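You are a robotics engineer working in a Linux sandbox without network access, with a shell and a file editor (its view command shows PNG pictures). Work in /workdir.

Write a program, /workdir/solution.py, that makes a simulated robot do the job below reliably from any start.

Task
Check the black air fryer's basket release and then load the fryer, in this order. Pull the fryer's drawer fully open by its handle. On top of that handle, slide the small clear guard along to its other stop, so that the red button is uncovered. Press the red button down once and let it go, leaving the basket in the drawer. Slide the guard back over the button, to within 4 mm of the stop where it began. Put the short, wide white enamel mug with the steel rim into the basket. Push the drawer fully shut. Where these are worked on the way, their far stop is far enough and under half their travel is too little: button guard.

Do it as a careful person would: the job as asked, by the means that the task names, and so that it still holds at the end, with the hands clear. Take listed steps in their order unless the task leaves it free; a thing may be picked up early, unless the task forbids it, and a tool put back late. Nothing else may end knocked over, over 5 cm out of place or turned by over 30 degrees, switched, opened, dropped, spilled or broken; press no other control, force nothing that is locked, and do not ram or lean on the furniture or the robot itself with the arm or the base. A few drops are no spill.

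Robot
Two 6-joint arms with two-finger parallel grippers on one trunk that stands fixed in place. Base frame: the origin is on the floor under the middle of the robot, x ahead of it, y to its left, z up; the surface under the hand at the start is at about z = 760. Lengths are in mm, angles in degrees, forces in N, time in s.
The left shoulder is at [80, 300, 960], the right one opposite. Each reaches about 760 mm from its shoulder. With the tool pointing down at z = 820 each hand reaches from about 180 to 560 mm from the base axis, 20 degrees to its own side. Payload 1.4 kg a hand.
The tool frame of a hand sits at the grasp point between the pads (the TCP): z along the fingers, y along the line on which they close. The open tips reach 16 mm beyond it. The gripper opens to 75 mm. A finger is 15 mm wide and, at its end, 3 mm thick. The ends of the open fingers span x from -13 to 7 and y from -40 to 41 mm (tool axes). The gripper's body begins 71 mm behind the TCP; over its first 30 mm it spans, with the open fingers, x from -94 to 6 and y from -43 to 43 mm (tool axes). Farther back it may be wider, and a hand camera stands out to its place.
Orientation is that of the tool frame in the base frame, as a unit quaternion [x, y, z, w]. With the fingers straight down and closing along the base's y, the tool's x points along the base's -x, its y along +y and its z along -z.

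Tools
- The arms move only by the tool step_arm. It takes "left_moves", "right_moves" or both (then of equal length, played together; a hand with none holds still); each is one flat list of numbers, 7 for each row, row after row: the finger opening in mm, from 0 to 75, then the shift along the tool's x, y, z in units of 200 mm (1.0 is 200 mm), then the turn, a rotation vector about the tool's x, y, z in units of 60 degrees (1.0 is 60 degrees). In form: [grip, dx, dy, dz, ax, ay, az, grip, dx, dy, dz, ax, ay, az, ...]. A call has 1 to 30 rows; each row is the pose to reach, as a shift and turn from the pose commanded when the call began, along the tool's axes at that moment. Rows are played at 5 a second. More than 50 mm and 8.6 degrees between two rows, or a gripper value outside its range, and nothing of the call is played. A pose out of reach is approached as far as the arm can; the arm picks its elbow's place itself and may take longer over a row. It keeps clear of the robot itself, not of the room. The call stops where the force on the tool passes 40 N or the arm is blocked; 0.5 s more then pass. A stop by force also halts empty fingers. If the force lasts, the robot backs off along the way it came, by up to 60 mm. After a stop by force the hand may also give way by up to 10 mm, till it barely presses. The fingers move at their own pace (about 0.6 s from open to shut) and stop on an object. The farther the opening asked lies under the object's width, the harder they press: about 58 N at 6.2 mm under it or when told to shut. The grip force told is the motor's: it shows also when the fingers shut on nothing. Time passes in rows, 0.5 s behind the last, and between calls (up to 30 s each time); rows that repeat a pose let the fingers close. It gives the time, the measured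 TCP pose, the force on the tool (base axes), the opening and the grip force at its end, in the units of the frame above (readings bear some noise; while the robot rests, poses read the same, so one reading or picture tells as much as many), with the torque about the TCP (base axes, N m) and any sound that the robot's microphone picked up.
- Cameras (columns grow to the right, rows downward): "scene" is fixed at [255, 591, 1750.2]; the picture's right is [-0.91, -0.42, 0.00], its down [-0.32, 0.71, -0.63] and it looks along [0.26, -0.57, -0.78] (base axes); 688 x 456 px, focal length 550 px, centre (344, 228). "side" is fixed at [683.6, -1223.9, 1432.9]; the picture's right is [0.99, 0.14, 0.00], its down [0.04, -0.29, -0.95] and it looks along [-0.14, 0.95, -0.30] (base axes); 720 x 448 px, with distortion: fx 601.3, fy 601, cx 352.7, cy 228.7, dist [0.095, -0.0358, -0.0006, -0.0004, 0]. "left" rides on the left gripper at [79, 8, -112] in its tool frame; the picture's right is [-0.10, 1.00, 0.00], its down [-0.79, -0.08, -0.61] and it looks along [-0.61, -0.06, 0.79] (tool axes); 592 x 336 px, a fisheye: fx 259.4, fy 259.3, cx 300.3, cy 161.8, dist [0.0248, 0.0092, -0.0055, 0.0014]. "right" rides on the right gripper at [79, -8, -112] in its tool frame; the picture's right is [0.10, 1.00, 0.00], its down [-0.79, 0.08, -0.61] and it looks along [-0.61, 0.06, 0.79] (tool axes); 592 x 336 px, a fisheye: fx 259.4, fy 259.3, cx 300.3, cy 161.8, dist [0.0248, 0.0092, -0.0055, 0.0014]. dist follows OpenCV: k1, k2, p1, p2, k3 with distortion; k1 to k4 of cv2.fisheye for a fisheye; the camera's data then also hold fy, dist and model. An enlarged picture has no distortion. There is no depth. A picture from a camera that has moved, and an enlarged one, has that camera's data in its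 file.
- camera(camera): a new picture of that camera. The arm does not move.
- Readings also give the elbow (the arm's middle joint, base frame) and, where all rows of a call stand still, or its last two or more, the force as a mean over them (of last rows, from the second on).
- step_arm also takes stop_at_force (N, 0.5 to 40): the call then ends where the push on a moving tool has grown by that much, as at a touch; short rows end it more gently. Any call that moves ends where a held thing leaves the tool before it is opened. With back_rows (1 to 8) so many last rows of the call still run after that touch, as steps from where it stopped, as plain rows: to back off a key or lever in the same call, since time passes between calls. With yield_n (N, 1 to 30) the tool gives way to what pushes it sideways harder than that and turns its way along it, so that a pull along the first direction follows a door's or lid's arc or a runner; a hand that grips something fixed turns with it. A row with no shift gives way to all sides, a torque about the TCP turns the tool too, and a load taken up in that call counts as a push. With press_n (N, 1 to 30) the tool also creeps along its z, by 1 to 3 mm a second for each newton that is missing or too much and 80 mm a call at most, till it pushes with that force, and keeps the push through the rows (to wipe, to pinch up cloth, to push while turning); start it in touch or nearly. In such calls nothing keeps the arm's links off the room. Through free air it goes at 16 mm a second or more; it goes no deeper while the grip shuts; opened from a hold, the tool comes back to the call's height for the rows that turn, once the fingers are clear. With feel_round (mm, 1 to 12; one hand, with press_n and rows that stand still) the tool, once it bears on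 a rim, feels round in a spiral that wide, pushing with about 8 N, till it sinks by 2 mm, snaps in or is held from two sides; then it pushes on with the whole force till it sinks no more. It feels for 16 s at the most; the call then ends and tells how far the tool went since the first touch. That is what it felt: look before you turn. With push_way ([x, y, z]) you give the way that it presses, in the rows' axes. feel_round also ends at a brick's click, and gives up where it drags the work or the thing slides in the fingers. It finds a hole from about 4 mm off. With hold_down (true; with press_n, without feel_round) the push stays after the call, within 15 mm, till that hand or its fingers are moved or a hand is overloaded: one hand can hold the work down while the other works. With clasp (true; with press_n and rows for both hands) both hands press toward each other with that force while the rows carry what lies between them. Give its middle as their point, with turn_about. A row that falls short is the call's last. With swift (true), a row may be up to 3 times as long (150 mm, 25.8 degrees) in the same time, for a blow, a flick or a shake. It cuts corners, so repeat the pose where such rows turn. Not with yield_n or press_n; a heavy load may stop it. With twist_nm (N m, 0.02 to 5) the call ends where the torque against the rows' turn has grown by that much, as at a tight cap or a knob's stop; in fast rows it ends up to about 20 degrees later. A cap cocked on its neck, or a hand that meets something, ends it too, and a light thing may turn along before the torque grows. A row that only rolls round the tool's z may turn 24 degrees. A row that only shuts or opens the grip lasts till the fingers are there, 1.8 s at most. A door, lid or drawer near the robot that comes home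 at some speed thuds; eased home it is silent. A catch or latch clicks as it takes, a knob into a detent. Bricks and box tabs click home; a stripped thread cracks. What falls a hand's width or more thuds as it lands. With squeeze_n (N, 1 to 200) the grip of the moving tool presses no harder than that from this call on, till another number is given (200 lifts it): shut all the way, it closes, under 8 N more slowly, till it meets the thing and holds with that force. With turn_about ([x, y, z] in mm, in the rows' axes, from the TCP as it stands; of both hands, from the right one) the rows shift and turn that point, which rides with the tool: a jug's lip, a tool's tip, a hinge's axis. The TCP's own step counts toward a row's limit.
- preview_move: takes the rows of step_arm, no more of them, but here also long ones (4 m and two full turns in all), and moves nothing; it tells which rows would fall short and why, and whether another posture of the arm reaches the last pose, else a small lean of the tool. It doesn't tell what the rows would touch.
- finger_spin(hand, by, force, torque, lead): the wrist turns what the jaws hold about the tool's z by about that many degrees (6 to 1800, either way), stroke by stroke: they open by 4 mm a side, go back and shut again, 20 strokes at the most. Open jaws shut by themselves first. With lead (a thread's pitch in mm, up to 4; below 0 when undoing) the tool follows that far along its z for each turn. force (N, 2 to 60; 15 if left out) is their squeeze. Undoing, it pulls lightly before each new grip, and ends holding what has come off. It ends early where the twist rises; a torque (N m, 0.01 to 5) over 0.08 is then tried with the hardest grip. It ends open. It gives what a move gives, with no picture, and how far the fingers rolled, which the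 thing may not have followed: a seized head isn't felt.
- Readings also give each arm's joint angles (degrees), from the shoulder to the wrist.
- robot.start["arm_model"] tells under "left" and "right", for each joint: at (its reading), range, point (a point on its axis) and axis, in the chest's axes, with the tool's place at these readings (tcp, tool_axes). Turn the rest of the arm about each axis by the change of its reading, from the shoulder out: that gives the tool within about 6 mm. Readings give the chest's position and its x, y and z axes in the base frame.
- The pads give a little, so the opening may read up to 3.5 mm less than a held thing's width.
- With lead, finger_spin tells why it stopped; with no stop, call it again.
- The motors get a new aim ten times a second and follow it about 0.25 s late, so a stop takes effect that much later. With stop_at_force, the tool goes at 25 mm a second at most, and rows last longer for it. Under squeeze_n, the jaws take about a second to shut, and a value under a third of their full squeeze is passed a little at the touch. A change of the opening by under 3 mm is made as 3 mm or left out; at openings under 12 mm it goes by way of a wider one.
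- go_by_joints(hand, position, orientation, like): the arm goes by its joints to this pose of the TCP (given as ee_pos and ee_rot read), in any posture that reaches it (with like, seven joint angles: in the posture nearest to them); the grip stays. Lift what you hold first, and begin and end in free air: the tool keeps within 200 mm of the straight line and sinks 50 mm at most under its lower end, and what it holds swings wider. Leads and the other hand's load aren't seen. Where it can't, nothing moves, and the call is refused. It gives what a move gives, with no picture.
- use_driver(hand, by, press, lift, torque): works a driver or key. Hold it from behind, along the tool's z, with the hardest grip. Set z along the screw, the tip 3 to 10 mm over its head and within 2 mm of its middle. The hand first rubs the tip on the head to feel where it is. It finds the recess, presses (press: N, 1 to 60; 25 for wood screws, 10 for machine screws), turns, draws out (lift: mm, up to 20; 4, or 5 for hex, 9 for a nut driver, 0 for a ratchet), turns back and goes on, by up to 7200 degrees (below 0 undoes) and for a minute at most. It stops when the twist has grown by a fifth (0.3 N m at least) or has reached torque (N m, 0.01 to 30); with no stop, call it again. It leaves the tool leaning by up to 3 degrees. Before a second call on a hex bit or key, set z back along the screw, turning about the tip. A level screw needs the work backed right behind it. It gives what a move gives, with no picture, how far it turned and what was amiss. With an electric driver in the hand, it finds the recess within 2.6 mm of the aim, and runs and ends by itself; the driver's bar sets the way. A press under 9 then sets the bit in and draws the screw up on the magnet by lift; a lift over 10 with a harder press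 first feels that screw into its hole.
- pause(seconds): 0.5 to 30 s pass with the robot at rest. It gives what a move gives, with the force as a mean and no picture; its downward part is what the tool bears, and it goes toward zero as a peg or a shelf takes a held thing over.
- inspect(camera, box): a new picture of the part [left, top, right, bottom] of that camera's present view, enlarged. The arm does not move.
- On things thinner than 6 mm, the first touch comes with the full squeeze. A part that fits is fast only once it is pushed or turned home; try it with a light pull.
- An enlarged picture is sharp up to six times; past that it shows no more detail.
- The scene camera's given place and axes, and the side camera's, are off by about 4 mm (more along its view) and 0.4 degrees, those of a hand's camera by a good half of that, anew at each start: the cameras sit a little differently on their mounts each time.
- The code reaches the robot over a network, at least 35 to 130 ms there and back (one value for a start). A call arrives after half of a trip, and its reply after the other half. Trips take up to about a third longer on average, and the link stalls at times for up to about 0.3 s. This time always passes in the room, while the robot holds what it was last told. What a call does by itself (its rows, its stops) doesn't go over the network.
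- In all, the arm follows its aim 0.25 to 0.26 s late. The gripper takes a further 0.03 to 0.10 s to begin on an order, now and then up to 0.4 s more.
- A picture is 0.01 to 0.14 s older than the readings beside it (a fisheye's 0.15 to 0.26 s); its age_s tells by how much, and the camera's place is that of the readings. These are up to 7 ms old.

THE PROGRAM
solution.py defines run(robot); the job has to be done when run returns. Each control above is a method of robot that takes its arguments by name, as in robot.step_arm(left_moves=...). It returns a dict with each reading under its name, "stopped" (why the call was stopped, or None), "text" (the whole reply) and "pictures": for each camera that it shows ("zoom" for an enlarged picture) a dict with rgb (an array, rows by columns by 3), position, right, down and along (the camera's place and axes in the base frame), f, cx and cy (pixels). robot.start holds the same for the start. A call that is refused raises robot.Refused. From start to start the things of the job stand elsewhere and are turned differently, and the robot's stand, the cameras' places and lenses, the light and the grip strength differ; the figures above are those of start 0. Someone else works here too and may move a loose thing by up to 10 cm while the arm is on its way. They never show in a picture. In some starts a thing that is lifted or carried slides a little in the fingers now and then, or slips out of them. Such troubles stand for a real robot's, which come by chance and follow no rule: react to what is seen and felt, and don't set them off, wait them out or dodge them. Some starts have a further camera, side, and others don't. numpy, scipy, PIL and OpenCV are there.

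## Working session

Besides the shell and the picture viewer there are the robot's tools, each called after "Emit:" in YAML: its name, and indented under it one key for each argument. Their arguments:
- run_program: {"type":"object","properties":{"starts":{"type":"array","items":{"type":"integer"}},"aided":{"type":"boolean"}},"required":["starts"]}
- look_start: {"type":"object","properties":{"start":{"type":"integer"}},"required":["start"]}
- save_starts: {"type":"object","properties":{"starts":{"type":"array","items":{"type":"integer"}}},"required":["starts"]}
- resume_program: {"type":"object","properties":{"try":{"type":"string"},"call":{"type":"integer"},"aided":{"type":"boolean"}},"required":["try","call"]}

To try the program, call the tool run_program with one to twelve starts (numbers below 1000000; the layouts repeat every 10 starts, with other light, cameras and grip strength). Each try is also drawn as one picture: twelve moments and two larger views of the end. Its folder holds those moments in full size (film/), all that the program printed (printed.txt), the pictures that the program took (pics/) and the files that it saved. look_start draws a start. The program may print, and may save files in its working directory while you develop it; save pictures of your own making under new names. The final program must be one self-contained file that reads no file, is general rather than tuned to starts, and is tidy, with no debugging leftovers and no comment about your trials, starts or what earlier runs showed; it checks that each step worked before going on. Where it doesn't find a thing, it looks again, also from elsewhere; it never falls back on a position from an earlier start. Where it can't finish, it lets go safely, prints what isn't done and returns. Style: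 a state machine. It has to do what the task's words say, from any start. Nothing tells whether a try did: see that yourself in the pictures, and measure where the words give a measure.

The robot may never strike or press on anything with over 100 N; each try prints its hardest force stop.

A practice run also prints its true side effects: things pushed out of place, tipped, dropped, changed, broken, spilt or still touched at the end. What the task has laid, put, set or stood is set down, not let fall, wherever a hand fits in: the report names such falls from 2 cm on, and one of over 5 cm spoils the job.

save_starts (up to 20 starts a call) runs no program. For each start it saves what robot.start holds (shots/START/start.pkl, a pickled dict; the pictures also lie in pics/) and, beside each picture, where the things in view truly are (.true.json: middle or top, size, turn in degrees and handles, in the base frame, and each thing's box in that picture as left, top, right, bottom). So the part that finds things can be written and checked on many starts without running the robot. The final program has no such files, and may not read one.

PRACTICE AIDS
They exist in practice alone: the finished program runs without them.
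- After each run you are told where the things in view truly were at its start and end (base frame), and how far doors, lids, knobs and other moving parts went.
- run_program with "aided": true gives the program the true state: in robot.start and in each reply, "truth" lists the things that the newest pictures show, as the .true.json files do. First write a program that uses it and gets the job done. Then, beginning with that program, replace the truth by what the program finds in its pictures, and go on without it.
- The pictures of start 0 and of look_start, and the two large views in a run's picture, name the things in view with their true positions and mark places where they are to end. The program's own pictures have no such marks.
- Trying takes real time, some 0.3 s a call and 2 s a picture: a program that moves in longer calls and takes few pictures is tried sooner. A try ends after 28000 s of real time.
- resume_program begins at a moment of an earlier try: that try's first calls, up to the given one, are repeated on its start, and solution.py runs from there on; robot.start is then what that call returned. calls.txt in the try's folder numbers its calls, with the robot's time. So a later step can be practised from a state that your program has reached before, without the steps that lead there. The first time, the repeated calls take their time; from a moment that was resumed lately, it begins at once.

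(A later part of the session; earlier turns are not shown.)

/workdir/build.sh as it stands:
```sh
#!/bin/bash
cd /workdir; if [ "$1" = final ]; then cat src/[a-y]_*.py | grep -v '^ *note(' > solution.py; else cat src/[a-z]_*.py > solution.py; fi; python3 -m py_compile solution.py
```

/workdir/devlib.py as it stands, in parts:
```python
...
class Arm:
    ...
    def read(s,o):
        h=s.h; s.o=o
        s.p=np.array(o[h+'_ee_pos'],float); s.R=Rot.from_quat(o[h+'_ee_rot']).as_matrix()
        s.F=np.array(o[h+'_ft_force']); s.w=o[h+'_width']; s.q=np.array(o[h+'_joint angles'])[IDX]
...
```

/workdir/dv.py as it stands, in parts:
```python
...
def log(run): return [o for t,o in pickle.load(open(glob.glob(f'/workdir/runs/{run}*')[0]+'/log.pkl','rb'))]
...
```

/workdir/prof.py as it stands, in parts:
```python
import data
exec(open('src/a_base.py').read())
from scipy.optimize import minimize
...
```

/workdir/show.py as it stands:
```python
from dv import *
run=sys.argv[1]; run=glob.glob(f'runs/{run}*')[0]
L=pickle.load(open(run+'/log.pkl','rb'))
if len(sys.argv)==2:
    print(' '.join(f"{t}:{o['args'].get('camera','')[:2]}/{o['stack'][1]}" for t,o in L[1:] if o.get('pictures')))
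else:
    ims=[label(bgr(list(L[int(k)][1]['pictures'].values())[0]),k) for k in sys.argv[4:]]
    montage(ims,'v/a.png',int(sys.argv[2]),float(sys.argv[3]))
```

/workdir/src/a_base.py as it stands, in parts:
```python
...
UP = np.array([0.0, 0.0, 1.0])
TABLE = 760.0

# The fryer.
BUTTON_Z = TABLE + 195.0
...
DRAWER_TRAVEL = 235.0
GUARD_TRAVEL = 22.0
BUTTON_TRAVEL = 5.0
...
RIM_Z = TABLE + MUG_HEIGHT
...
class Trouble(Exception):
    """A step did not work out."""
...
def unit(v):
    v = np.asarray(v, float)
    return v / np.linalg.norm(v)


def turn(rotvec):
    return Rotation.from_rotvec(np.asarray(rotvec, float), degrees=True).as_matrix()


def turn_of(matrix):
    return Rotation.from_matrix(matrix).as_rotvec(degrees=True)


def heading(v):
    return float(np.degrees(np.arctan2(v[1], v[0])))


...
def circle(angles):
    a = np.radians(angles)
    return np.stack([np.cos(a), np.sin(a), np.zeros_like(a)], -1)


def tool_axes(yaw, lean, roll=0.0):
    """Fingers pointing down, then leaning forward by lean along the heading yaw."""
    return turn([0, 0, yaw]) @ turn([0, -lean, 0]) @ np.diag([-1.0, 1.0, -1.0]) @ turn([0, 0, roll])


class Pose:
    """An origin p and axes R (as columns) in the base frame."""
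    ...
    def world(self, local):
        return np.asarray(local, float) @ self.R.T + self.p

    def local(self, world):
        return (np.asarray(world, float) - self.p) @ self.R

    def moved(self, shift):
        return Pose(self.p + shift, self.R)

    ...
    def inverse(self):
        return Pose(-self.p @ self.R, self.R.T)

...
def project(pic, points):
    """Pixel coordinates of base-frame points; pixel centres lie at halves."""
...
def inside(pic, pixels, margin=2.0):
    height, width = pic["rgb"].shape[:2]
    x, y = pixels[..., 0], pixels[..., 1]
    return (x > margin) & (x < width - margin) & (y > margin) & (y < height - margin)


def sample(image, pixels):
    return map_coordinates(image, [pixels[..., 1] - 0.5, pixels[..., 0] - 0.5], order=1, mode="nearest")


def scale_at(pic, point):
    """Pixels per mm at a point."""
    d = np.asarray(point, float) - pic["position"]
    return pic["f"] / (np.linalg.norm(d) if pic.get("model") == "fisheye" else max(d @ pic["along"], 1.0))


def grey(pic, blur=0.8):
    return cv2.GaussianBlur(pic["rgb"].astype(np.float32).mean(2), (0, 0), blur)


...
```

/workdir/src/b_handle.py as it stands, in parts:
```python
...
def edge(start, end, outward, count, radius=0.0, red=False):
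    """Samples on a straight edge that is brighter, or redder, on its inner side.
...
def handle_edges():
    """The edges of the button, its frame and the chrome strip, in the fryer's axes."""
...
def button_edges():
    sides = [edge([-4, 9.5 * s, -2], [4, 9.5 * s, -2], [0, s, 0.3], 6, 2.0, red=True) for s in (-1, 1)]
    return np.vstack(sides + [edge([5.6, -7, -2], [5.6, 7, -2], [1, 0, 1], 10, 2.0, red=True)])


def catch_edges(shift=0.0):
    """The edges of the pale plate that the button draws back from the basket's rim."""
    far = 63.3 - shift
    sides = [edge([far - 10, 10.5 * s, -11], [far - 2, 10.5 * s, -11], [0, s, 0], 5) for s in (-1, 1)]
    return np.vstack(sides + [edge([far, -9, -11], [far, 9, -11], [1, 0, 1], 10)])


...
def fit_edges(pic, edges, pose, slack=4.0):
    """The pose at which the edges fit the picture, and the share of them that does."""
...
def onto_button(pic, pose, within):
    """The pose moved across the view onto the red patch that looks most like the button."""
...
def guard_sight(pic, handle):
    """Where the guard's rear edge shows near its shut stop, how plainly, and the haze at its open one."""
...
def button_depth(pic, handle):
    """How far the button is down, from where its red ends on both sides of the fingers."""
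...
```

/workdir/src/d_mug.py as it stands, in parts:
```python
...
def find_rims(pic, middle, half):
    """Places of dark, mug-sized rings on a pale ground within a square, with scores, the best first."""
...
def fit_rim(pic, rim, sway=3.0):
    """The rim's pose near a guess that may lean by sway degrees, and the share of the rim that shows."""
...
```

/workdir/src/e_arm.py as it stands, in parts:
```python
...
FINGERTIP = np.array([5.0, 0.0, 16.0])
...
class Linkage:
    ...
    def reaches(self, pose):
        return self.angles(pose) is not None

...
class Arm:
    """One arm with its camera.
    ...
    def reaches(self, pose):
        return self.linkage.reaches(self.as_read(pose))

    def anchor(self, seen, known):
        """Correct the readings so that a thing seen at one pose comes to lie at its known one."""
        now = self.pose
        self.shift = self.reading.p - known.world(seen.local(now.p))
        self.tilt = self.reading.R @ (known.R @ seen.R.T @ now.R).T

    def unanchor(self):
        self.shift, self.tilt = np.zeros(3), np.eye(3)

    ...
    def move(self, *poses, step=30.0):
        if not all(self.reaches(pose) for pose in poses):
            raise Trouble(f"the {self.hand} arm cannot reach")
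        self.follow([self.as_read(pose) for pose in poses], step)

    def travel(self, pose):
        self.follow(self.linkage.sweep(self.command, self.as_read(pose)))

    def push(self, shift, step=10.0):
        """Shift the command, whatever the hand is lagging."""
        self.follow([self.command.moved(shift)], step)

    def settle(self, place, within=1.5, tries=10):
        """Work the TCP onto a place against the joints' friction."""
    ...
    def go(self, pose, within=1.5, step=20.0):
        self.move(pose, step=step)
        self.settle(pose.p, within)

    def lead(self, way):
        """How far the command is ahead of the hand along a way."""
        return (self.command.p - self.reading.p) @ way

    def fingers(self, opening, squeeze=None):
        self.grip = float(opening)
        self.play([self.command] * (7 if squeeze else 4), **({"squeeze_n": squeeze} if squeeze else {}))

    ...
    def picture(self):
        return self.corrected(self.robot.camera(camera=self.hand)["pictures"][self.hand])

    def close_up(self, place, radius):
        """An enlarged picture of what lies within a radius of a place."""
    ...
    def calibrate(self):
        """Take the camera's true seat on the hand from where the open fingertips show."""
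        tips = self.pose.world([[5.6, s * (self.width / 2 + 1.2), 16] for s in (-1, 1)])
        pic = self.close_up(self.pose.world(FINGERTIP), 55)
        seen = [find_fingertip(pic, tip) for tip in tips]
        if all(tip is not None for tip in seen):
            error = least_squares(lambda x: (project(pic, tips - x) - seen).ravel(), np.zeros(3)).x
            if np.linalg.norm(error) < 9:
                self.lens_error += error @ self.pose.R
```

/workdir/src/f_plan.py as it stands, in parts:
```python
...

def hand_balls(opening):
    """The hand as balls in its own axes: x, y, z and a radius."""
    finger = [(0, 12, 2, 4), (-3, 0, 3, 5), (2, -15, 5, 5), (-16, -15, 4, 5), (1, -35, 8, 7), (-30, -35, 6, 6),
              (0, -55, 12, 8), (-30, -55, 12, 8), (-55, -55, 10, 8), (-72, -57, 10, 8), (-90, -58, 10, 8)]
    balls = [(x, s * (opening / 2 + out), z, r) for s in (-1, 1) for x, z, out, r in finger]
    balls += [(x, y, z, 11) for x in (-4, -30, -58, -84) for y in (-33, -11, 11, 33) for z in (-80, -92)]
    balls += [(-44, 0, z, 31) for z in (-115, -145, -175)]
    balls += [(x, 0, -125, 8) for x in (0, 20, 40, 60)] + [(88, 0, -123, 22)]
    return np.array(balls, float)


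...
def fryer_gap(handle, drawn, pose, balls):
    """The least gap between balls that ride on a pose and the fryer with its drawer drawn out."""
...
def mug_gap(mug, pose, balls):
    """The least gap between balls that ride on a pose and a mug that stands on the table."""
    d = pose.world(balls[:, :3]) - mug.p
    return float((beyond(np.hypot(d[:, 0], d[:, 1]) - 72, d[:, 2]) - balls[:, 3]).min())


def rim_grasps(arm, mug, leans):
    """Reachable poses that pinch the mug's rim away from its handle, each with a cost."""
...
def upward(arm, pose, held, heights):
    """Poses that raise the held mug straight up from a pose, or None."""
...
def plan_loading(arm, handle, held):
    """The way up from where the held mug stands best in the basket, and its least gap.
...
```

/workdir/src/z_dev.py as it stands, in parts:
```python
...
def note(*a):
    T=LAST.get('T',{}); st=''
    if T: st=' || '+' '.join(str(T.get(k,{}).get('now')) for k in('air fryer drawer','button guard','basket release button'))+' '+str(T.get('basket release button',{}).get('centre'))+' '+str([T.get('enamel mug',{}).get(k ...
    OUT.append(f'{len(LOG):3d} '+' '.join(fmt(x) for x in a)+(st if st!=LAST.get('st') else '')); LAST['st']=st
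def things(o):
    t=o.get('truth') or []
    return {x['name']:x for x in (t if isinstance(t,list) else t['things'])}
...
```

View /workdir/v/a.png

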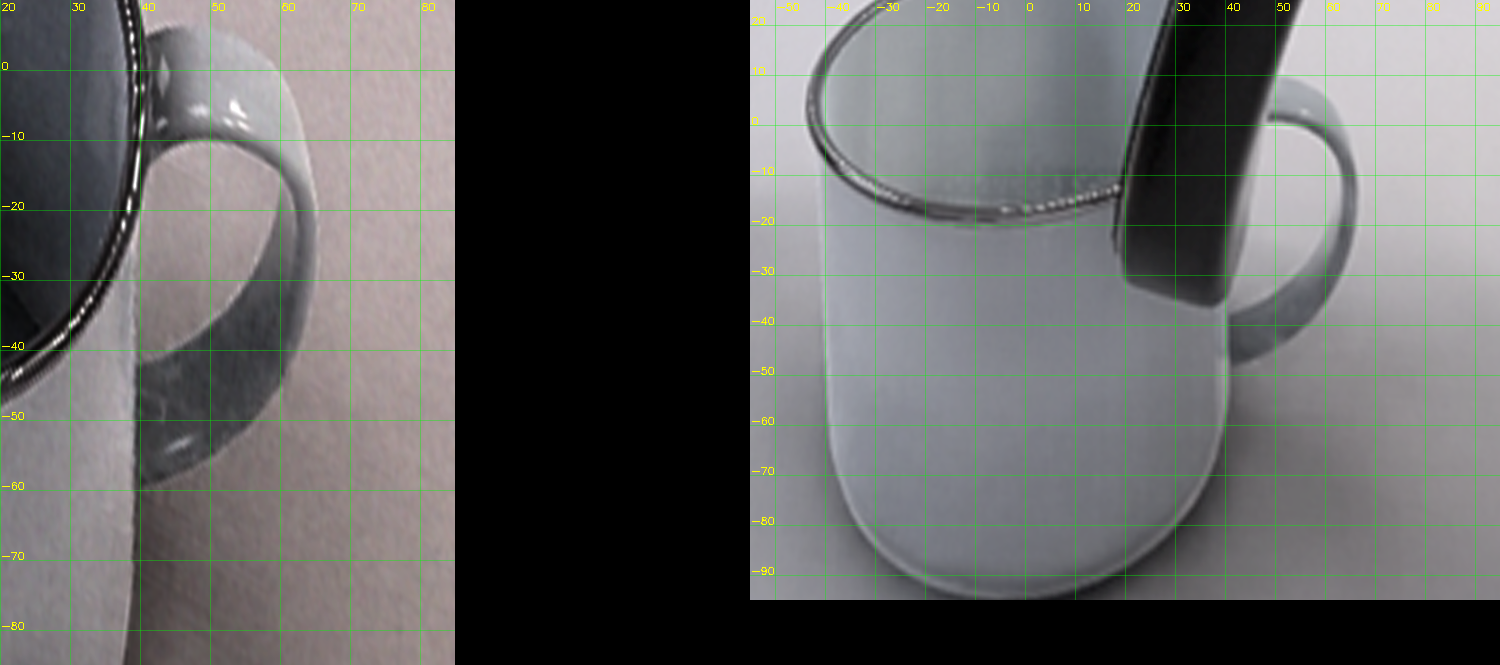

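```bash
cd /workdir && python3 - <<'E'
s=open('src/b_handle.py').read()
s=s.replace('''def catch_edges(shift=0.0):
    """The edges of the pale plate that the button draws back from the basket's rim."""
    far = 63.3 - shift
    sides = [edge([far - 10, 10.5 * s, -11], [far - 2, 10.5 * s, -11], [0, s, 0], 5) for s in (-1, 1)]
    return np.vstack(sides + [edge([far, -9, -11], [far, 9, -11], [1, 0, 1], 10)])
''','''def button_side_edges():
    """The button's outline as it shows from the fryer's left."""
    ends = [edge([5.6 * s, -7, -2], [5.6 * s, 9.5, -4], [s, 0, 0], 10, 2.0, red=True) for s in (-1, 1)]
    return np.vstack(ends + [edge([-4, -9.5, -2], [4, -9.5, -2], [0, -1, 1], 8, 2.0, red=True)])


def catch_edges():
    """The edges of the pale plate that holds the basket's rim."""
    sides = [edge([53, 10.5 * s, -11], [61, 10.5 * s, -11], [0, s, 0], 5) for s in (-1, 1)]
    return np.vstack(sides + [edge([63.3, -9, -11], [63.3, 9, -11], [1, 0, 1], 10)])
''')
open('src/b_handle.py','w').write(s)
s=open('src/e_arm.py').read()
s=s.replace("(self.width / 2 + 1.2)","(self.width / 2 + 2.1)").replace("np.linalg.norm(error) < 9","np.linalg.norm(error) < 15")
s=s.replace('''    def fingers(self''','''    def bear(self, way, lead=0.0):
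        """Set that lead; the soft joints turn it into a push of some 1.3 N per mm."""
        self.push(way * (lead - self.lead(way)), 5)

    def drag(self, way, distance, stride, extra):
        """Draw what the hand holds along a way, up to a distance or until it stalls.

        It has stalled when the lead has grown by extra mm. Returns whether it did.
        """
        start, least = self.pose.p, np.inf
        while (self.pose.p - start) @ way < distance:
            before = self.pose.p
            self.push(stride * way, min(stride, 12))
            if (self.pose.p - before) @ way > 0.6 * stride:
                least = min(least + 0.5, self.lead(way))
            if self.lead(way) > min(least, 7) + extra:
                return True
        return False

    def fingers(self''')
s=s.replace('''    def push(self''','''    def aloft(self, pose):
        """The pose raised above the open drawer, and drawn in as far as the arm needs for that."""
        inward = unit((self.linkage.base - pose.p) * [1, 1, 0])
        for back in range(0, 301, 15):
            raised = pose.moved(max(0.0, SAFE_Z - pose.p[2]) * UP + back * inward)
            if self.reaches(raised):
                return raised
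        raise Trouble(f"the {self.hand} arm cannot reach")

    def come_over(self, pose):
        """Go to a pose by way of the free air above the things."""
        if np.linalg.norm((pose.p - self.pose.p)[:2]) > 80:
            if self.pose.p[2] < SAFE_Z - 20:
                self.move(self.aloft(self.pose))
            self.travel(self.aloft(pose))
        self.move(pose)

    def push(self''')
open('src/e_arm.py','w').write(s)
s=open('src/a_base.py').read()
s=s.replace("TABLE = 760.0\n","TABLE = 760.0\nSAFE_Z = TABLE + 275.0\n")
open('src/a_base.py','w').write(s)
E
cat >> src/d_mug.py <<'E'


YAWS = np.arange(0, 360, 5.0)


def handle_scores(pic, rim):
    """For each of YAWS, how plainly the picture shows the mug's handle pointing that way."""
    scale = scale_at(pic, rim)
    light = np.log(grey(pic, max(0.8, 0.4 * scale)) + 10)
    pale = cv2.erode((light > np.percentile(light, 80) - 1.1).astype(np.float32), np.ones((int(5 * scale) + 1,) * 2))
    r, z = PchipInterpolator(np.linspace(0, 1, 8), [(45, -9), (52, -8), (60, -11), (66, -19), (68, -30), (65, -41),
                                                    (57, -51), (46, -58)])(np.linspace(0, 1, 20)).T
    straps = np.array([np.c_[r, np.full_like(r, v), z] for v in (-5.5, 5.5)])
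    scores = []
    for yaw in YAWS:
        places = Pose(rim, turn([0, 0, yaw])).world(straps)
        at = project(pic, places)
        along = np.gradient(at, axis=1)
        normals = along[..., ::-1] * [1, -1] / (np.linalg.norm(along, axis=-1, keepdims=True) + 1e-9)
        values = sample(light, at[..., None, :] + np.arange(-2.5, 2.6, 0.5)[:, None] * scale * normals[..., None, :])
        strength = np.abs(np.diff(values[..., 2:] - values[..., :-2], axis=-1)).max(-1)
        sight = places[..., None, :] - rim + np.arange(0, 160, 4.0)[:, None] * unit(pic["position"] - rim)
        hidden = ((np.hypot(sight[..., 0], sight[..., 1]) < 44) & (sight[..., 2] < 4)).any(-1)
        scores.append(np.sum((np.tanh(strength / 0.03) - 0.45) * ~hidden * sample(pale, at) * inside(pic, at)))
    return gaussian_filter1d(scores, 1.0, mode="wrap")
E
cat > src/g_job.py <<'E'

# ---------------------------------------------------------------- the job

# Poses of the hands in the handle's axes.
HANDLE_GRASP = Pose([-38, 0, -56], tool_axes(0, 60))
HANDLE_PROP = Pose([-41, 0, -68], tool_axes(-90, 80, -13))
SIDE_VIEW = Pose([-25, 60, 75], tool_axes(-90, 66))
OVER_BUTTON = tool_axes(0, 30)


def tip_at(u, w, v=0.0):
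    """The right hand's pose with its fingertips at a place over the handle."""
    return Pose([u, v, w] - OVER_BUTTON @ FINGERTIP, OVER_BUTTON)


class Job:
    """A state machine: each state does one step, checks it and returns the next state."""

    def __init__(self, robot):
        self.robot = robot
        self.left, self.right = Arm(robot, "left"), Arm(robot, "right")
        self.fixed_cameras = [name for name in ("scene", "side") if name in robot.start["pictures"]]
        self.fryer = None  # the button's pose while the drawer is shut
        self.drawn = 0.0  # how far the drawer is out
        self.mug = None  # the rim's pose as last seen, x towards the mug's handle
        self.held = None  # the mug's pose in the hand that holds it
        self.shut_guard_look = None

    @property
    def inward(self):
        return self.fryer.R[:, 0]

    @property
    def handle(self):
        return self.handle_at(self.drawn)

    def handle_at(self, drawn):
        return self.fryer.moved(-drawn * self.inward)

    # ------------------------------------------------------------ looking

    def fixed_picture(self, name):
        return self.robot.camera(camera=name)["pictures"][name]

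    def fixed_close_up(self, name, place, radius):
        pic = self.robot.start["pictures"][name]
        height, width = pic["rgb"].shape[:2]
        half = min(radius * scale_at(pic, place), height / 2 - 1)
        middle = np.clip(project(pic, place), half, [width - half, height - half])
        return self.robot.inspect(camera=name, box=np.r_[middle - half, middle + half].astype(int).tolist())["pictures"]["zoom"]

    def viewpoints(self, lean):
        """Pictures of the table from ever more places."""
        for name in self.fixed_cameras:
            yield self.fixed_picture(name)
        for arm, bearings in ((self.right, (20, 60, -20)), (self.left, (-50, -10))):
            for bearing in bearings:
                arm.come_over(Pose(arm.linkage.base + 280 * circle(bearing) + (SAFE_Z + 40) * UP, tool_axes(bearing, lean)))
                yield arm.picture()
            self.park(arm)

    def sight_handle(self, arm, edges, search=False):
        """Anchor an arm on the handle. Returns the picture and the handle's pose in it."""
        if search:
            guess = onto_button(arm.close_up(self.handle.p, 120), self.handle, 90)
            if guess is None:
                raise Trouble("the red button is not in sight")
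            arm.anchor(guess, self.handle)
        pic = arm.close_up(self.handle.world([0, 0, -5]), 42)
        seen, share = fit_edges(pic, np.vstack(edges), self.handle)
        note('sight', arm.hand, self.handle.local(seen.p), turn_of(self.handle.R.T @ seen.R), share)
        if share < 0.5:
            raise Trouble("the handle is not plainly seen")
        arm.anchor(seen, self.handle)
        return pic, seen

    def sight_top(self, search=False):
        edges = [handle_edges(), button_edges()] + ([catch_edges()] if self.drawn > 100 else [])
        return self.sight_handle(self.right, edges, search)

    def look_at_guard(self):
        """Bring the right hand over the guard and tell where the guard's rear edge shows."""
        right = self.right
        right.fingers(50)
        view = self.handle @ tip_at(-12, 24)
        if np.linalg.norm(right.pose.p - view.p) > 30:
            right.come_over(self.handle @ tip_at(-25, 40))
            self.sight_top(search=True)
        right.go(view, 2)
        look = guard_sight(*self.sight_top())
        note('guard', look)
        return look

    def guard_is_open(self, look):
        return look[1] < 0.6 * self.shut_guard_look[1] and look[2] > self.shut_guard_look[2] + 0.15

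    def guard_is_shut(self, look):
        return look[1] > 0.6 * self.shut_guard_look[1] and abs(look[0] - self.shut_guard_look[0]) < 2.0

    def hover(self, arm, place):
        """A pose from which an arm's camera sees the whole of a mug at a place, or None."""
        bearing = heading(place - arm.linkage.base)
        for lean in (10, 20, 30):
            for skew in (0, -25, 25):
                axes = tool_axes(bearing + skew, lean)
                pose = Pose(place - axes @ [10, 0, 90], axes)
                if arm.reaches(pose) and fryer_gap(self.handle, self.drawn, pose, hand_balls(75)) > 25:
                    return pose
        return None

    def sight_mug(self, arm, place):
        """The rim's place as an arm's readings have it, if the mug stands near the given one."""
        arm.unanchor()
        arm.fingers(75)
        for _ in range(3):
            pose = self.hover(arm, place)
            if pose is None:
                return None
            arm.come_over(pose)
            score, found = find_rims(arm.picture(), place, 130)[0]
            note('wide', arm.hand, score, found)
            if score < 0.2:
                return None
            if np.linalg.norm(found - place) < 35:
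                pic = arm.close_up(found - 15 * UP, 100)
                rim, share = fit_rim(pic, Pose(found, np.eye(3)))
                note('rim', rim.p, turn_of(rim.R), share)
                return (rim.p, pic) if share > 0.5 and abs(rim.p[2] - RIM_Z - 6) < 26 else None
            place = found
        return None

    def handle_votes(self, place):
        """Scores for the way the mug's handle points, from the fixed cameras."""
        votes = np.zeros(len(YAWS))
        for name in self.fixed_cameras:
            pic = self.fixed_close_up(name, place - 25 * UP, 125)
            score, rim = find_rims(pic, place, 45)[0]
            if score > 0.3:
                votes += handle_scores(pic, rim)
            note('votes', name, score, rim, YAWS[votes.argmax()], votes.max())
        return votes

    def mug_guesses(self):
        """Places where the mug may stand, the likeliest first."""
        if self.mug is not None:
            yield self.mug.p
        middle = (self.left.linkage.base + self.right.linkage.base) / 2 + [350, -130, 0]
        for pic in self.viewpoints(lean=5):
            for score, place in find_rims(pic, middle, 400):
                if score > 0.33:
                    yield place

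    # ------------------------------------------------------------ judging where the mug stands

    def loading_grasp(self, mug):
        """The left hand's best grasp for taking a mug to the open basket, or None."""
        handle, best = self.handle_at(DRAWER_TRAVEL), (-np.inf, None)
        grasps = [(pose, cost) for pose, cost in rim_grasps(self.left, mug, (22, 28))
                  if fryer_gap(handle, DRAWER_TRAVEL, pose, hand_balls(44)) > 25]
        for pose, cost in sorted(grasps, key=lambda grasp: grasp[1])[:8]:
            held = pose.inverse() @ mug
            gap, _ = plan_loading(self.left, handle, held)
            if gap > 8 and gap - cost > best[0] and upward(self.left, pose, held, LIFTS):
                best = gap - cost, pose
        return best[1]

    def in_the_way(self, mug):
        """Whether the drawer, or a hand that works on it, would come too near a mug."""
        handle = self.handle_at(DRAWER_TRAVEL)
        poses = [self.handle_at(drawn) @ HANDLE_GRASP for drawn in np.arange(0, DRAWER_TRAVEL + 46, 20)]
        poses += [handle @ HANDLE_PROP.moved([0, v, 0]) for v in (0, 30, 60)]
        body = np.c_[mug.p[None] - [0, 0, 20], 72]
        return (min(mug_gap(mug, pose, hand_balls(60)) for pose in poses) < 18
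                or fryer_gap(handle, DRAWER_TRAVEL, Pose(np.zeros(3), np.eye(3)), body) < 10)

    # ------------------------------------------------------------ motions

    def park(self, arm):
        bearing = 10 if arm is self.left else -45
        arm.come_over(Pose(arm.linkage.base + 300 * circle(bearing) + SAFE_Z * UP, tool_axes(bearing, 10)))

    def grasp_handle(self):
        right = self.right
        right.fingers(75)
        right.come_over(next(pose for pose in (self.handle @ tip_at(u, 25) for u in range(-60, -260, -10))
                             if right.reaches(pose.moved(15 * self.inward))))
        self.sight_top(search=True)
        grasp = self.handle @ HANDLE_GRASP
        right.move(grasp.moved(-60 * self.inward + 70 * UP), grasp.moved(-45 * self.inward + 10 * UP))
        right.go(grasp, 2.5)
        right.fingers(0, squeeze=50)
        note('grip', right.width)
        if not 31 < right.width < 39:
            self.release_handle()
            raise Trouble("the fingers missed the handle")

    def release_handle(self):
        right = self.right
        right.bear(self.inward)
        right.fingers(62)
        right.move(right.pose.moved(-40 * self.inward + 10 * UP), right.pose.moved(-55 * self.inward + 80 * UP))

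    def slide_guard(self, start, end):
        """Pinch the guard's sides and slide it from one stop to the other."""
        right, height = self.right, -1.0
        right.go(self.handle @ tip_at(-2 - start, 7), 1.5, step=8)
        self.sight_top()
        for _ in range(4):
            right.settle((self.handle @ tip_at(-2 - start, height)).p, 0.9)
            right.fingers(0, squeeze=15)
            note('pinch', right.width, self.handle.local(right.pose.world(FINGERTIP)))
            if 25 < right.width < 34.5:
                way = self.inward * np.sign(start - end)
                right.push(0.7 * GUARD_TRAVEL * way, 3)
                stalled = right.drag(way, 0.3 * GUARD_TRAVEL + 9, 2.5, 5)
                note('slid', stalled, right.lead(way), right.width, self.handle.local(right.pose.world(FINGERTIP)))
                right.bear(way, 1)
                break
            height += 2.0 if right.width > 30 else -2.5
            right.fingers(50)
        right.fingers(50)
        right.push(22 * UP)

    def pick(self, arm, grasp, place):
        """Pinch the mug's rim and lift it a little."""
        arm.fingers(44)
        arm.move(grasp.moved(-75 * grasp.R[:, 2] + 15 * UP))
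        arm.go(grasp.moved(-50 * grasp.R[:, 2]), 2.5)
        rim, share = fit_rim(arm.close_up(place, 80), Pose(place, np.eye(3)))
        note('again', rim.p - place, share)
        if share < 0.3 or np.linalg.norm(rim.p - place) > 20:
            raise Trouble("the mug is no longer where it was seen")
        arm.go(grasp.moved(rim.p - place), 2, step=15)
        arm.fingers(0, squeeze=200)
        note('mug grip', arm.width)
        if not 0.5 < arm.width < 9:
            arm.fingers(44)
            arm.move(arm.pose.moved(-60 * arm.pose.R[:, 2]))
            raise Trouble("the fingers missed the mug's rim")
        self.held = grasp.inverse() @ Pose(place, self.mug.R)
        arm.go(arm.pose.moved(14 * UP), 3, step=6)
        self.sight_held(arm)

    def sight_held(self, arm):
        """Check that the mug hangs in the hand, and take note how."""
        mug = arm.pose @ self.held
        rim, share = fit_rim(arm.close_up(mug.p, 75), mug, sway=8)
        note('held', mug.local(rim.p), turn_of(mug.R.T @ rim.R), share, arm.width)

    # ------------------------------------------------------------ states

    def survey(self):
        for arm in (self.left, self.right):
            arm.calibrate()
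            note('lens', arm.hand, arm.lens_error)
            self.park(arm)
        self.fryer = next(filter(None, map(find_fryer, self.viewpoints(lean=35))), None)
        if self.fryer is None:
            raise Trouble("the fryer was not found")
        note('fryer', self.fryer.p, heading(self.inward))
        return self.check_mug

    def check_mug(self):
        """See, while there is room, that the mug stands clear of the drawer and within the left arm's reach."""
        for place in self.mug_guesses():
            votes = self.handle_votes(place)
            seen = self.sight_mug(self.right, place)
            if seen:
                votes += handle_scores(seen[1], seen[0])
                self.mug = Pose([*seen[0][:2], RIM_Z], turn([0, 0, YAWS[votes.argmax()]]))
                note('mug', self.mug.p, heading(self.mug.R[:, 0]), self.in_the_way(self.mug))
                return self.open_drawer
        raise Trouble("the mug was not found")

    def open_drawer(self):
        right, way = self.right, -self.inward
        self.grasp_handle()
        start = right.pose.p + self.drawn * self.inward
        try:
            stuck = right.drag(way, 15, 3, 18)
            note('crack', stuck, right.lead(way), right.force)
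            if not stuck:
                right.drag(way, DRAWER_TRAVEL - 45 - (right.pose.p - start) @ way, 30, 20)
                stuck = right.drag(way, 60, 3, 6)
            note('pulled', stuck, (right.pose.p - start) @ self.fryer.R, right.lead(way), right.force)
        finally:
            self.drawn = min(DRAWER_TRAVEL, (right.pose.p - start) @ way)
            self.release_handle()
        if not stuck or self.drawn < DRAWER_TRAVEL - 5:
            raise Trouble("the drawer did not come to its stop")
        return self.open_guard

    def open_guard(self):
        look = self.look_at_guard()
        self.shut_guard_look = self.shut_guard_look or look
        if self.guard_is_open(look):
            return self.hold_handle
        self.slide_guard(0, GUARD_TRAVEL)
        return self.open_guard

    def hold_handle(self):
        """The open drawer would tip the fryer under the press, so the left hand holds the handle up."""
        left, aside = self.left, self.handle.R[:, 1]
        self.right.move(self.handle @ tip_at(-12, 50), self.handle @ tip_at(-12, 60, -130))
        left.fingers(56)
        left.come_over(self.handle @ SIDE_VIEW)
        self.sight_handle(left, [button_side_edges()], search=True)
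        prop = self.handle @ HANDLE_PROP
        left.move(self.handle @ SIDE_VIEW.moved([0, 20, 0]), prop.moved(70 * aside + 10 * UP))
        left.settle(prop.p + 60 * aside, 3)
        left.close_up(self.handle.world([-30, 0, -40]), 70)
        left.go(prop, 2)
        left.close_up(self.handle.world([-30, 0, -40]), 70)
        left.fingers(0, squeeze=50)
        note('prop', left.width, self.handle.local(left.pose.p), left.force)
        if not 11 < left.width < 23:
            raise Trouble("the left hand missed the handle")
        left.bear(UP, 5)
        left.bear(-self.inward, 4)
        return self.press_button

    def press_button(self):
        right = self.right
        if not self.guard_is_open(self.look_at_guard()):
            raise Trouble("the guard covers the button")
        right.fingers(0, squeeze=30)
        right.go(self.handle @ tip_at(0, 10), 1.2, step=8)
        self.sight_handle(right, [handle_edges(), button_edges()])
        right.settle((self.handle @ tip_at(0, 6)).p, 1.0)
        depth = 0.0
        try:
            while depth < BUTTON_TRAVEL - 0.4 and right.lead(-UP) < 22:
                right.push(-3 * UP, 3)
                depth = button_depth(*self.sight_handle(right, [handle_edges()]))
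                note('press', depth, self.handle.local(right.pose.world(FINGERTIP)), right.lead(-UP), right.force)
        finally:
            right.move(self.handle @ tip_at(-2, 24), step=12)
        if depth < 0.7 * BUTTON_TRAVEL:
            raise Trouble("the button did not go down")
        return self.shut_guard

    def shut_guard(self):
        if self.guard_is_shut(self.look_at_guard()):
            return self.free_handle
        self.slide_guard(GUARD_TRAVEL, 0)
        return self.shut_guard

    def free_handle(self):
        left = self.left
        self.park(self.right)
        left.bear(UP)
        left.bear(self.inward)
        left.fingers(56)
        left.move(left.pose.moved(70 * self.handle.R[:, 1] + 10 * UP), self.handle @ SIDE_VIEW.moved([0, 30, 0]))
        self.park(left)
        return self.take_mug

    def take_mug(self):
        left = self.left
        for place in self.mug_guesses():
            votes = self.handle_votes(place)
            seen = self.sight_mug(left, place)
            if seen:
                votes += handle_scores(seen[1], seen[0])
                self.mug = Pose(seen[0], turn([0, 0, YAWS[votes.argmax()]]))
                grasp = self.loading_grasp(self.mug)
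                note('mug', self.mug.p, heading(self.mug.R[:, 0]), grasp and (grasp.p, heading(grasp.R[:, 2])))
                self.pick(left, grasp, self.mug.p)
                return self.load_mug
        raise Trouble("the mug was not found")

    def load_mug(self):
        left = self.left
        left.move(*upward(left, left.pose, self.held, LIFTS), step=20)
        self.sight_held(left)
        gap, way = plan_loading(left, self.handle, self.held)
        note('way', gap, way[0].p, heading(way[0].R[:, 2]), self.handle.local((way[0] @ self.held).p))
        left.travel(way[-1].moved(15 * UP) if left.reaches(way[-1].moved(15 * UP)) else way[-1])
        left.settle(way[-1].p, 2)
        self.sight_held(left)
        left.picture()
        left.close_up(self.handle.world([100, 0, -10]), 170)
        for pose in way[-2::-1]:
            left.go(pose, 2, step=10)
            note('down', left.force)
        left.picture()
        left.fingers(24)
        left.move(*way[1:], step=15)
        left.picture()
        self.park(left)
        return self.shut_drawer

    def shut_drawer(self):
        right, way = self.right, self.inward
        self.grasp_handle()
        start = right.pose.p + self.drawn * way
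        try:
            right.drag(way, self.drawn - 50, 30, 20)
            stuck = right.drag(way, 65, 3, 12)
            note('pushed', stuck, (right.pose.p - start) @ self.fryer.R, right.lead(way), right.force)
        finally:
            self.drawn = max(0.0, (start - right.pose.p) @ way)
            self.release_handle()
        self.park(right)
        return None


def run(robot):
    state = Job(robot).survey
    for _ in range(25):
        note('==', state.__name__)
        state = state()
        if state is None:
            break
E
sed -i 's/^def hand_balls/LIFTS = np.arange(30, 211, 30)\n\n\ndef hand_balls/' src/f_plan.py
./build.sh
```

```text
(no output)
```

Emit:
run_program:
  starts: [6,8]
  aided: true

```text
start 6: the program ran to its end; ended at 2 s after 3 calls; force stops 0; side effects: none; picture: runs/011_start6/film.png
truly, at the start (base frame, mm): air fryer drawer middle [646.0, 165.0, 864.0], slid to 0.0 (shut 0.0, open 235.0); button guard middle [578.0, 118.0, 956.0], slid to 0.0 (shut 0.0, open 22.0); basket release button middle [579.0, 119.0, 950.0], slid to -0.0 (shut 0.0, open 5.0); enamel mug middle [343.0, -131.0, 799.0], turned 21.0 degrees; butcher paper sheet middle [540.0, -366.0, 760.0], its own corners [[522.0, -217.0, 760.0], [420.0, -456.0, 761.0], [559.0, -515.0, 761.0], [660.0, -276.0, 760.0]], 100% lying open; tape dispenser middle [584.0, 438.0, 801.0], turned 43.0 degrees; tape drum middle [597.0, 450.0, 825.0], turned to -0.0 degrees (shut 0.0, open 360.0); narrow heat tape roll middle [595.0, 453.0, 824.0], turned 43.0 degrees; tumbler lid middle [542.0, -62.0, 768.0], turned -70.0 degrees; seam tape middle [675.0, -185.0, 806.0], turned -55.0 degrees; air fryer timer dial middle [633.0, 156.0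, 1045.0], turned to 0.0 degrees (shut 0.0, open 300.0); fryer basket middle [710.0, 210.0, 866.0], turned -145.0 degrees; steel tumbler middle [689.0, -131.0, 802.0], turned -63.0 degrees; air fryer middle [713.0, 212.0, 912.0], turned -145.0 degrees; tumbler transfer paper middle [695.0, -133.0, 806.0], its own corners [[634.0, -183.0, 838.0], [650.0, -201.0, 806.0], [781.0, -128.0, 812.0], [763.0, -106.0, 839.0]], 30% lying open; air fryer temperature dial middle [677.0, 185.0, 1066.0], turned to 0.0 degrees (shut 0.0, open 240.0)
truly, at the end (base frame, mm): air fryer drawer middle [646.0, 165.0, 864.0], slid to 0.0 (shut 0.0, open 235.0); button guard middle [578.0, 118.0, 956.0], slid to 0.0 (shut 0.0, open 22.0); basket release button middle [579.0, 119.0, 950.0], slid to -0.0 (shut 0.0, open 5.0); enamel mug middle [343.0, -131.0, 799.0], turned 21.0 degrees; butcher paper sheet middle [540.0, -366.0, 760.0], its own corners [[522.0, -217.0, 760.0], [420.0, -456.0, 761.0], [559.0, -515.0, 761.0], [660.0, -276.0, 760.0]], 100% lying open; tumbler lid middle [542.0, -62.0, 768.0], turned -70.0 degrees; seam tape middle [675.0, -185.0, 806.0], turned -55.0 degrees; tape drum middle [597.0, 450.0, 825.0], turned to -0.0 degrees (shut 0.0, open 360.0); narrow heat tape roll middle [595.0, 453.0, 824.0], turned 43.0 degrees; steel tumbler middle [689.0, -131.0, 802.0], turned -63.0 degrees; air fryer timer dial middle [633.0, 156.0, 1045.0], turned to 0.0 degrees (shut 0.0, open 300.0); tape dispenser middle [584.0, 438.0, 801.0], turned 43.0 degrees; tumbler transfer paper middle [695.0, -133.0, 806.0], its own corners [[634.0, -183.0, 838.0], [650.0, -201.0, 806.0], [781.0, -128.0, 812.0], [763.0, -106.0, 839.0]], 30% lying open; green silicone wrap hook bar middle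 [725.0, -266.0, 764.0], turned 95.0 degrees; air fryer temperature dial middle [677.0, 185.0, 1066.0], turned to 0.0 degrees (shut 0.0, open 240.0); green silicone wrap middle [716.0, -151.0, 762.0], its own corners [[780.0, -251.0, 766.0], [764.0, -42.0, 766.0], [652.0, -50.0, 766.0], [669.0, -260.0, 766.0]], 100% lying open
truly, parts that move: air fryer drawer slides from 0 (shut) to 235 (open) mm: 0 at the start, 0 to 0 on the way, 0 at the end; button guard slides from 0 (shut) to 22 (open) mm: 0 at the start, 0 to 0 on the way, 0 at the end; basket release button slides from 0 (shut) to 5 (open) mm: -0 at the start, -0 to -0 on the way, -0 at the end; tape drum turns from 0 (shut) to 360 (open) degrees: -0 at the start, -0 to -0 on the way, -0 at the end; air fryer timer dial turns from 0 (shut) to 300 (open) degrees: 0 at the start, 0 to 0 on the way, 0 at the end; air fryer temperature dial turns from 0 (shut) to 240 (open) degrees: 0 at the start, 0 to 0 on the way, 0 at the end
E_Z * UP, tool_axes(bearing, 10)))
    ~~~~~~~~~~~~~^^^^^^^^^^^^^^^^^^^^^^^^^^^^^^^^^^^^^^^^^^^^^^^^^^^^^^^^^^^^^^^^^^^^^^^^^^^^^^^^^^^^^^
  File "solution.py", line 632, in come_over
    self.move(self.aloft(self.pose))
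              ~~~~~~~~~~^^^^^^^^^^^
  File "solution.py", line 626, in aloft
    raise Trouble(f"the {self.hand} arm cannot reach")
<run_path>.Trouble: the right arm cannot reach

start 8: the program ran to its end; ended at 2 s after 3 calls; force stops 0; side effects: none; picture: runs/011_start8/film.png
truly, at the start (base frame, mm): air fryer drawer middle [646.0, 165.0, 864.0], slid to 0.0 (shut 0.0, open 235.0); button guard middle [578.0, 118.0, 956.0], slid to 0.0 (shut 0.0, open 22.0); basket release button middle [579.0, 119.0, 950.0], slid to -0.0 (shut 0.0, open 5.0); enamel mug middle [243.0, -164.0, 799.0], turned 146.0 degrees; butcher paper sheet middle [540.0, -366.0, 760.0], its own corners [[522.0, -217.0, 760.0], [420.0, -456.0, 761.0], [559.0, -515.0, 761.0], [660.0, -276.0, 760.0]], 100% lying open; tape dispenser middle [584.0, 438.0, 801.0], turned 43.0 degrees; tape drum middle [597.0, 450.0, 825.0], turned to -0.0 degrees (shut 0.0, open 360.0); narrow heat tape roll middle [595.0, 453.0, 824.0], turned 43.0 degrees; tumbler lid middle [542.0, -62.0, 768.0], turned -70.0 degrees; seam tape middle [675.0, -185.0, 806.0], turned -55.0 degrees; air fryer timer dial middle [633.0, 156.0, 1045.0], turned to 0.0 degrees (shut 0.0, open 300.0); fryer basket middle [710.0, 210.0, 866.0], turned -145.0 degrees; steel tumbler middle [689.0, -131.0, 802.0], turned -63.0 degrees; air fryer middle [713.0, 212.0, 912.0], turned -145.0 degrees; tumbler transfer paper middle [695.0, -133.0, 806.0], its own corners [[634.0, -183.0, 838.0], [650.0, -201.0, 806.0], [781.0, -128.0, 812.0], [763.0, -106.0, 839.0]], 30% lying open; green silicone wrap hook bar middle [725.0, -266.0, 764.0], turned 95.0 degrees
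truly, at the end (base frame, mm): air fryer drawer middle [646.0, 165.0, 864.0], slid to 0.0 (shut 0.0, open 235.0); button guard middle [578.0, 118.0, 956.0], slid to 0.0 (shut 0.0, open 22.0); basket release button middle [579.0, 119.0, 950.0], slid to -0.0 (shut 0.0, open 5.0); enamel mug middle [243.0, -164.0, 799.0], turned 146.0 degrees; butcher paper sheet middle [540.0, -366.0, 760.0], its own corners [[522.0, -217.0, 760.0], [420.0, -456.0, 761.0], [559.0, -515.0, 761.0], [660.0, -276.0, 760.0]], 100% lying open; tumbler lid middle [542.0, -62.0, 768.0], turned -70.0 degrees; seam tape middle [675.0, -185.0, 806.0], turned -55.0 degrees; tape drum middle [597.0, 450.0, 825.0], turned to -0.0 degrees (shut 0.0, open 360.0); narrow heat tape roll middle [595.0, 453.0, 824.0], turned 43.0 degrees; steel tumbler middle [689.0, -131.0, 802.0], turned -63.0 degrees; air fryer timer dial middle [633.0, 156.0, 1045.0], turned to 0.0 degrees (shut 0.0, open 300.0); tape dispenser middle [584.0, 438.0, 801.0], turned 43.0 degrees; tumbler transfer paper middle [695.0, -133.0, 806.0], its own corners [[634.0, -183.0, 838.0], [650.0, -201.0, 806.0], [781.0, -128.0, 812.0], [763.0, -106.0, 839.0]], 30% lying open; green silicone wrap hook bar middle [725.0, -266.0, 764.0], turned 95.0 degrees; air fryer temperature dial middle [677.0, 185.0, 1066.0], turned to 0.0 degrees (shut 0.0, open 240.0); green silicone wrap middle [716.0, -151.0, 762.0], its own corners [[780.0, -251.0, 766.0], [764.0, -42.0, 766.0], [652.0, -50.0, 766.0], [669.0, -260.0, 766.0]], 100% lying open
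truly, parts that move: air fryer drawer slides from 0 (shut) to 235 (open) mm: 0 at the start, 0 to 0 on the way, 0 at the end; button guard slides from 0 (shut) to 22 (open) mm: 0 at the start, 0 to 0 on the way, 0 at the end; basket release button slides from 0 (shut) to 5 (open) mm: -0 at the start, -0 to -0 on the way, -0 at the end; tape drum turns from 0 (shut) to 360 (open) degrees: -0 at the start, -0 to -0 on the way, -0 at the end; air fryer timer dial turns from 0 (shut) to 300 (open) degrees: 0 at the start, 0 to 0 on the way, 0 at the end; air fryer temperature dial turns from 0 (shut) to 240 (open) degrees: 0 at the start, 0 to 0 on the way, 0 at the end
E_Z * UP, tool_axes(bearing, 10)))
    ~~~~~~~~~~~~~^^^^^^^^^^^^^^^^^^^^^^^^^^^^^^^^^^^^^^^^^^^^^^^^^^^^^^^^^^^^^^^^^^^^^^^^^^^^^^^^^^^^^^
  File "solution.py", line 632, in come_over
    self.move(self.aloft(self.pose))
              ~~~~~~~~~~^^^^^^^^^^^
  File "solution.py", line 626, in aloft
    raise Trouble(f"the {self.hand} arm cannot reach")
<run_path>.Trouble: the right arm cannot reach
```

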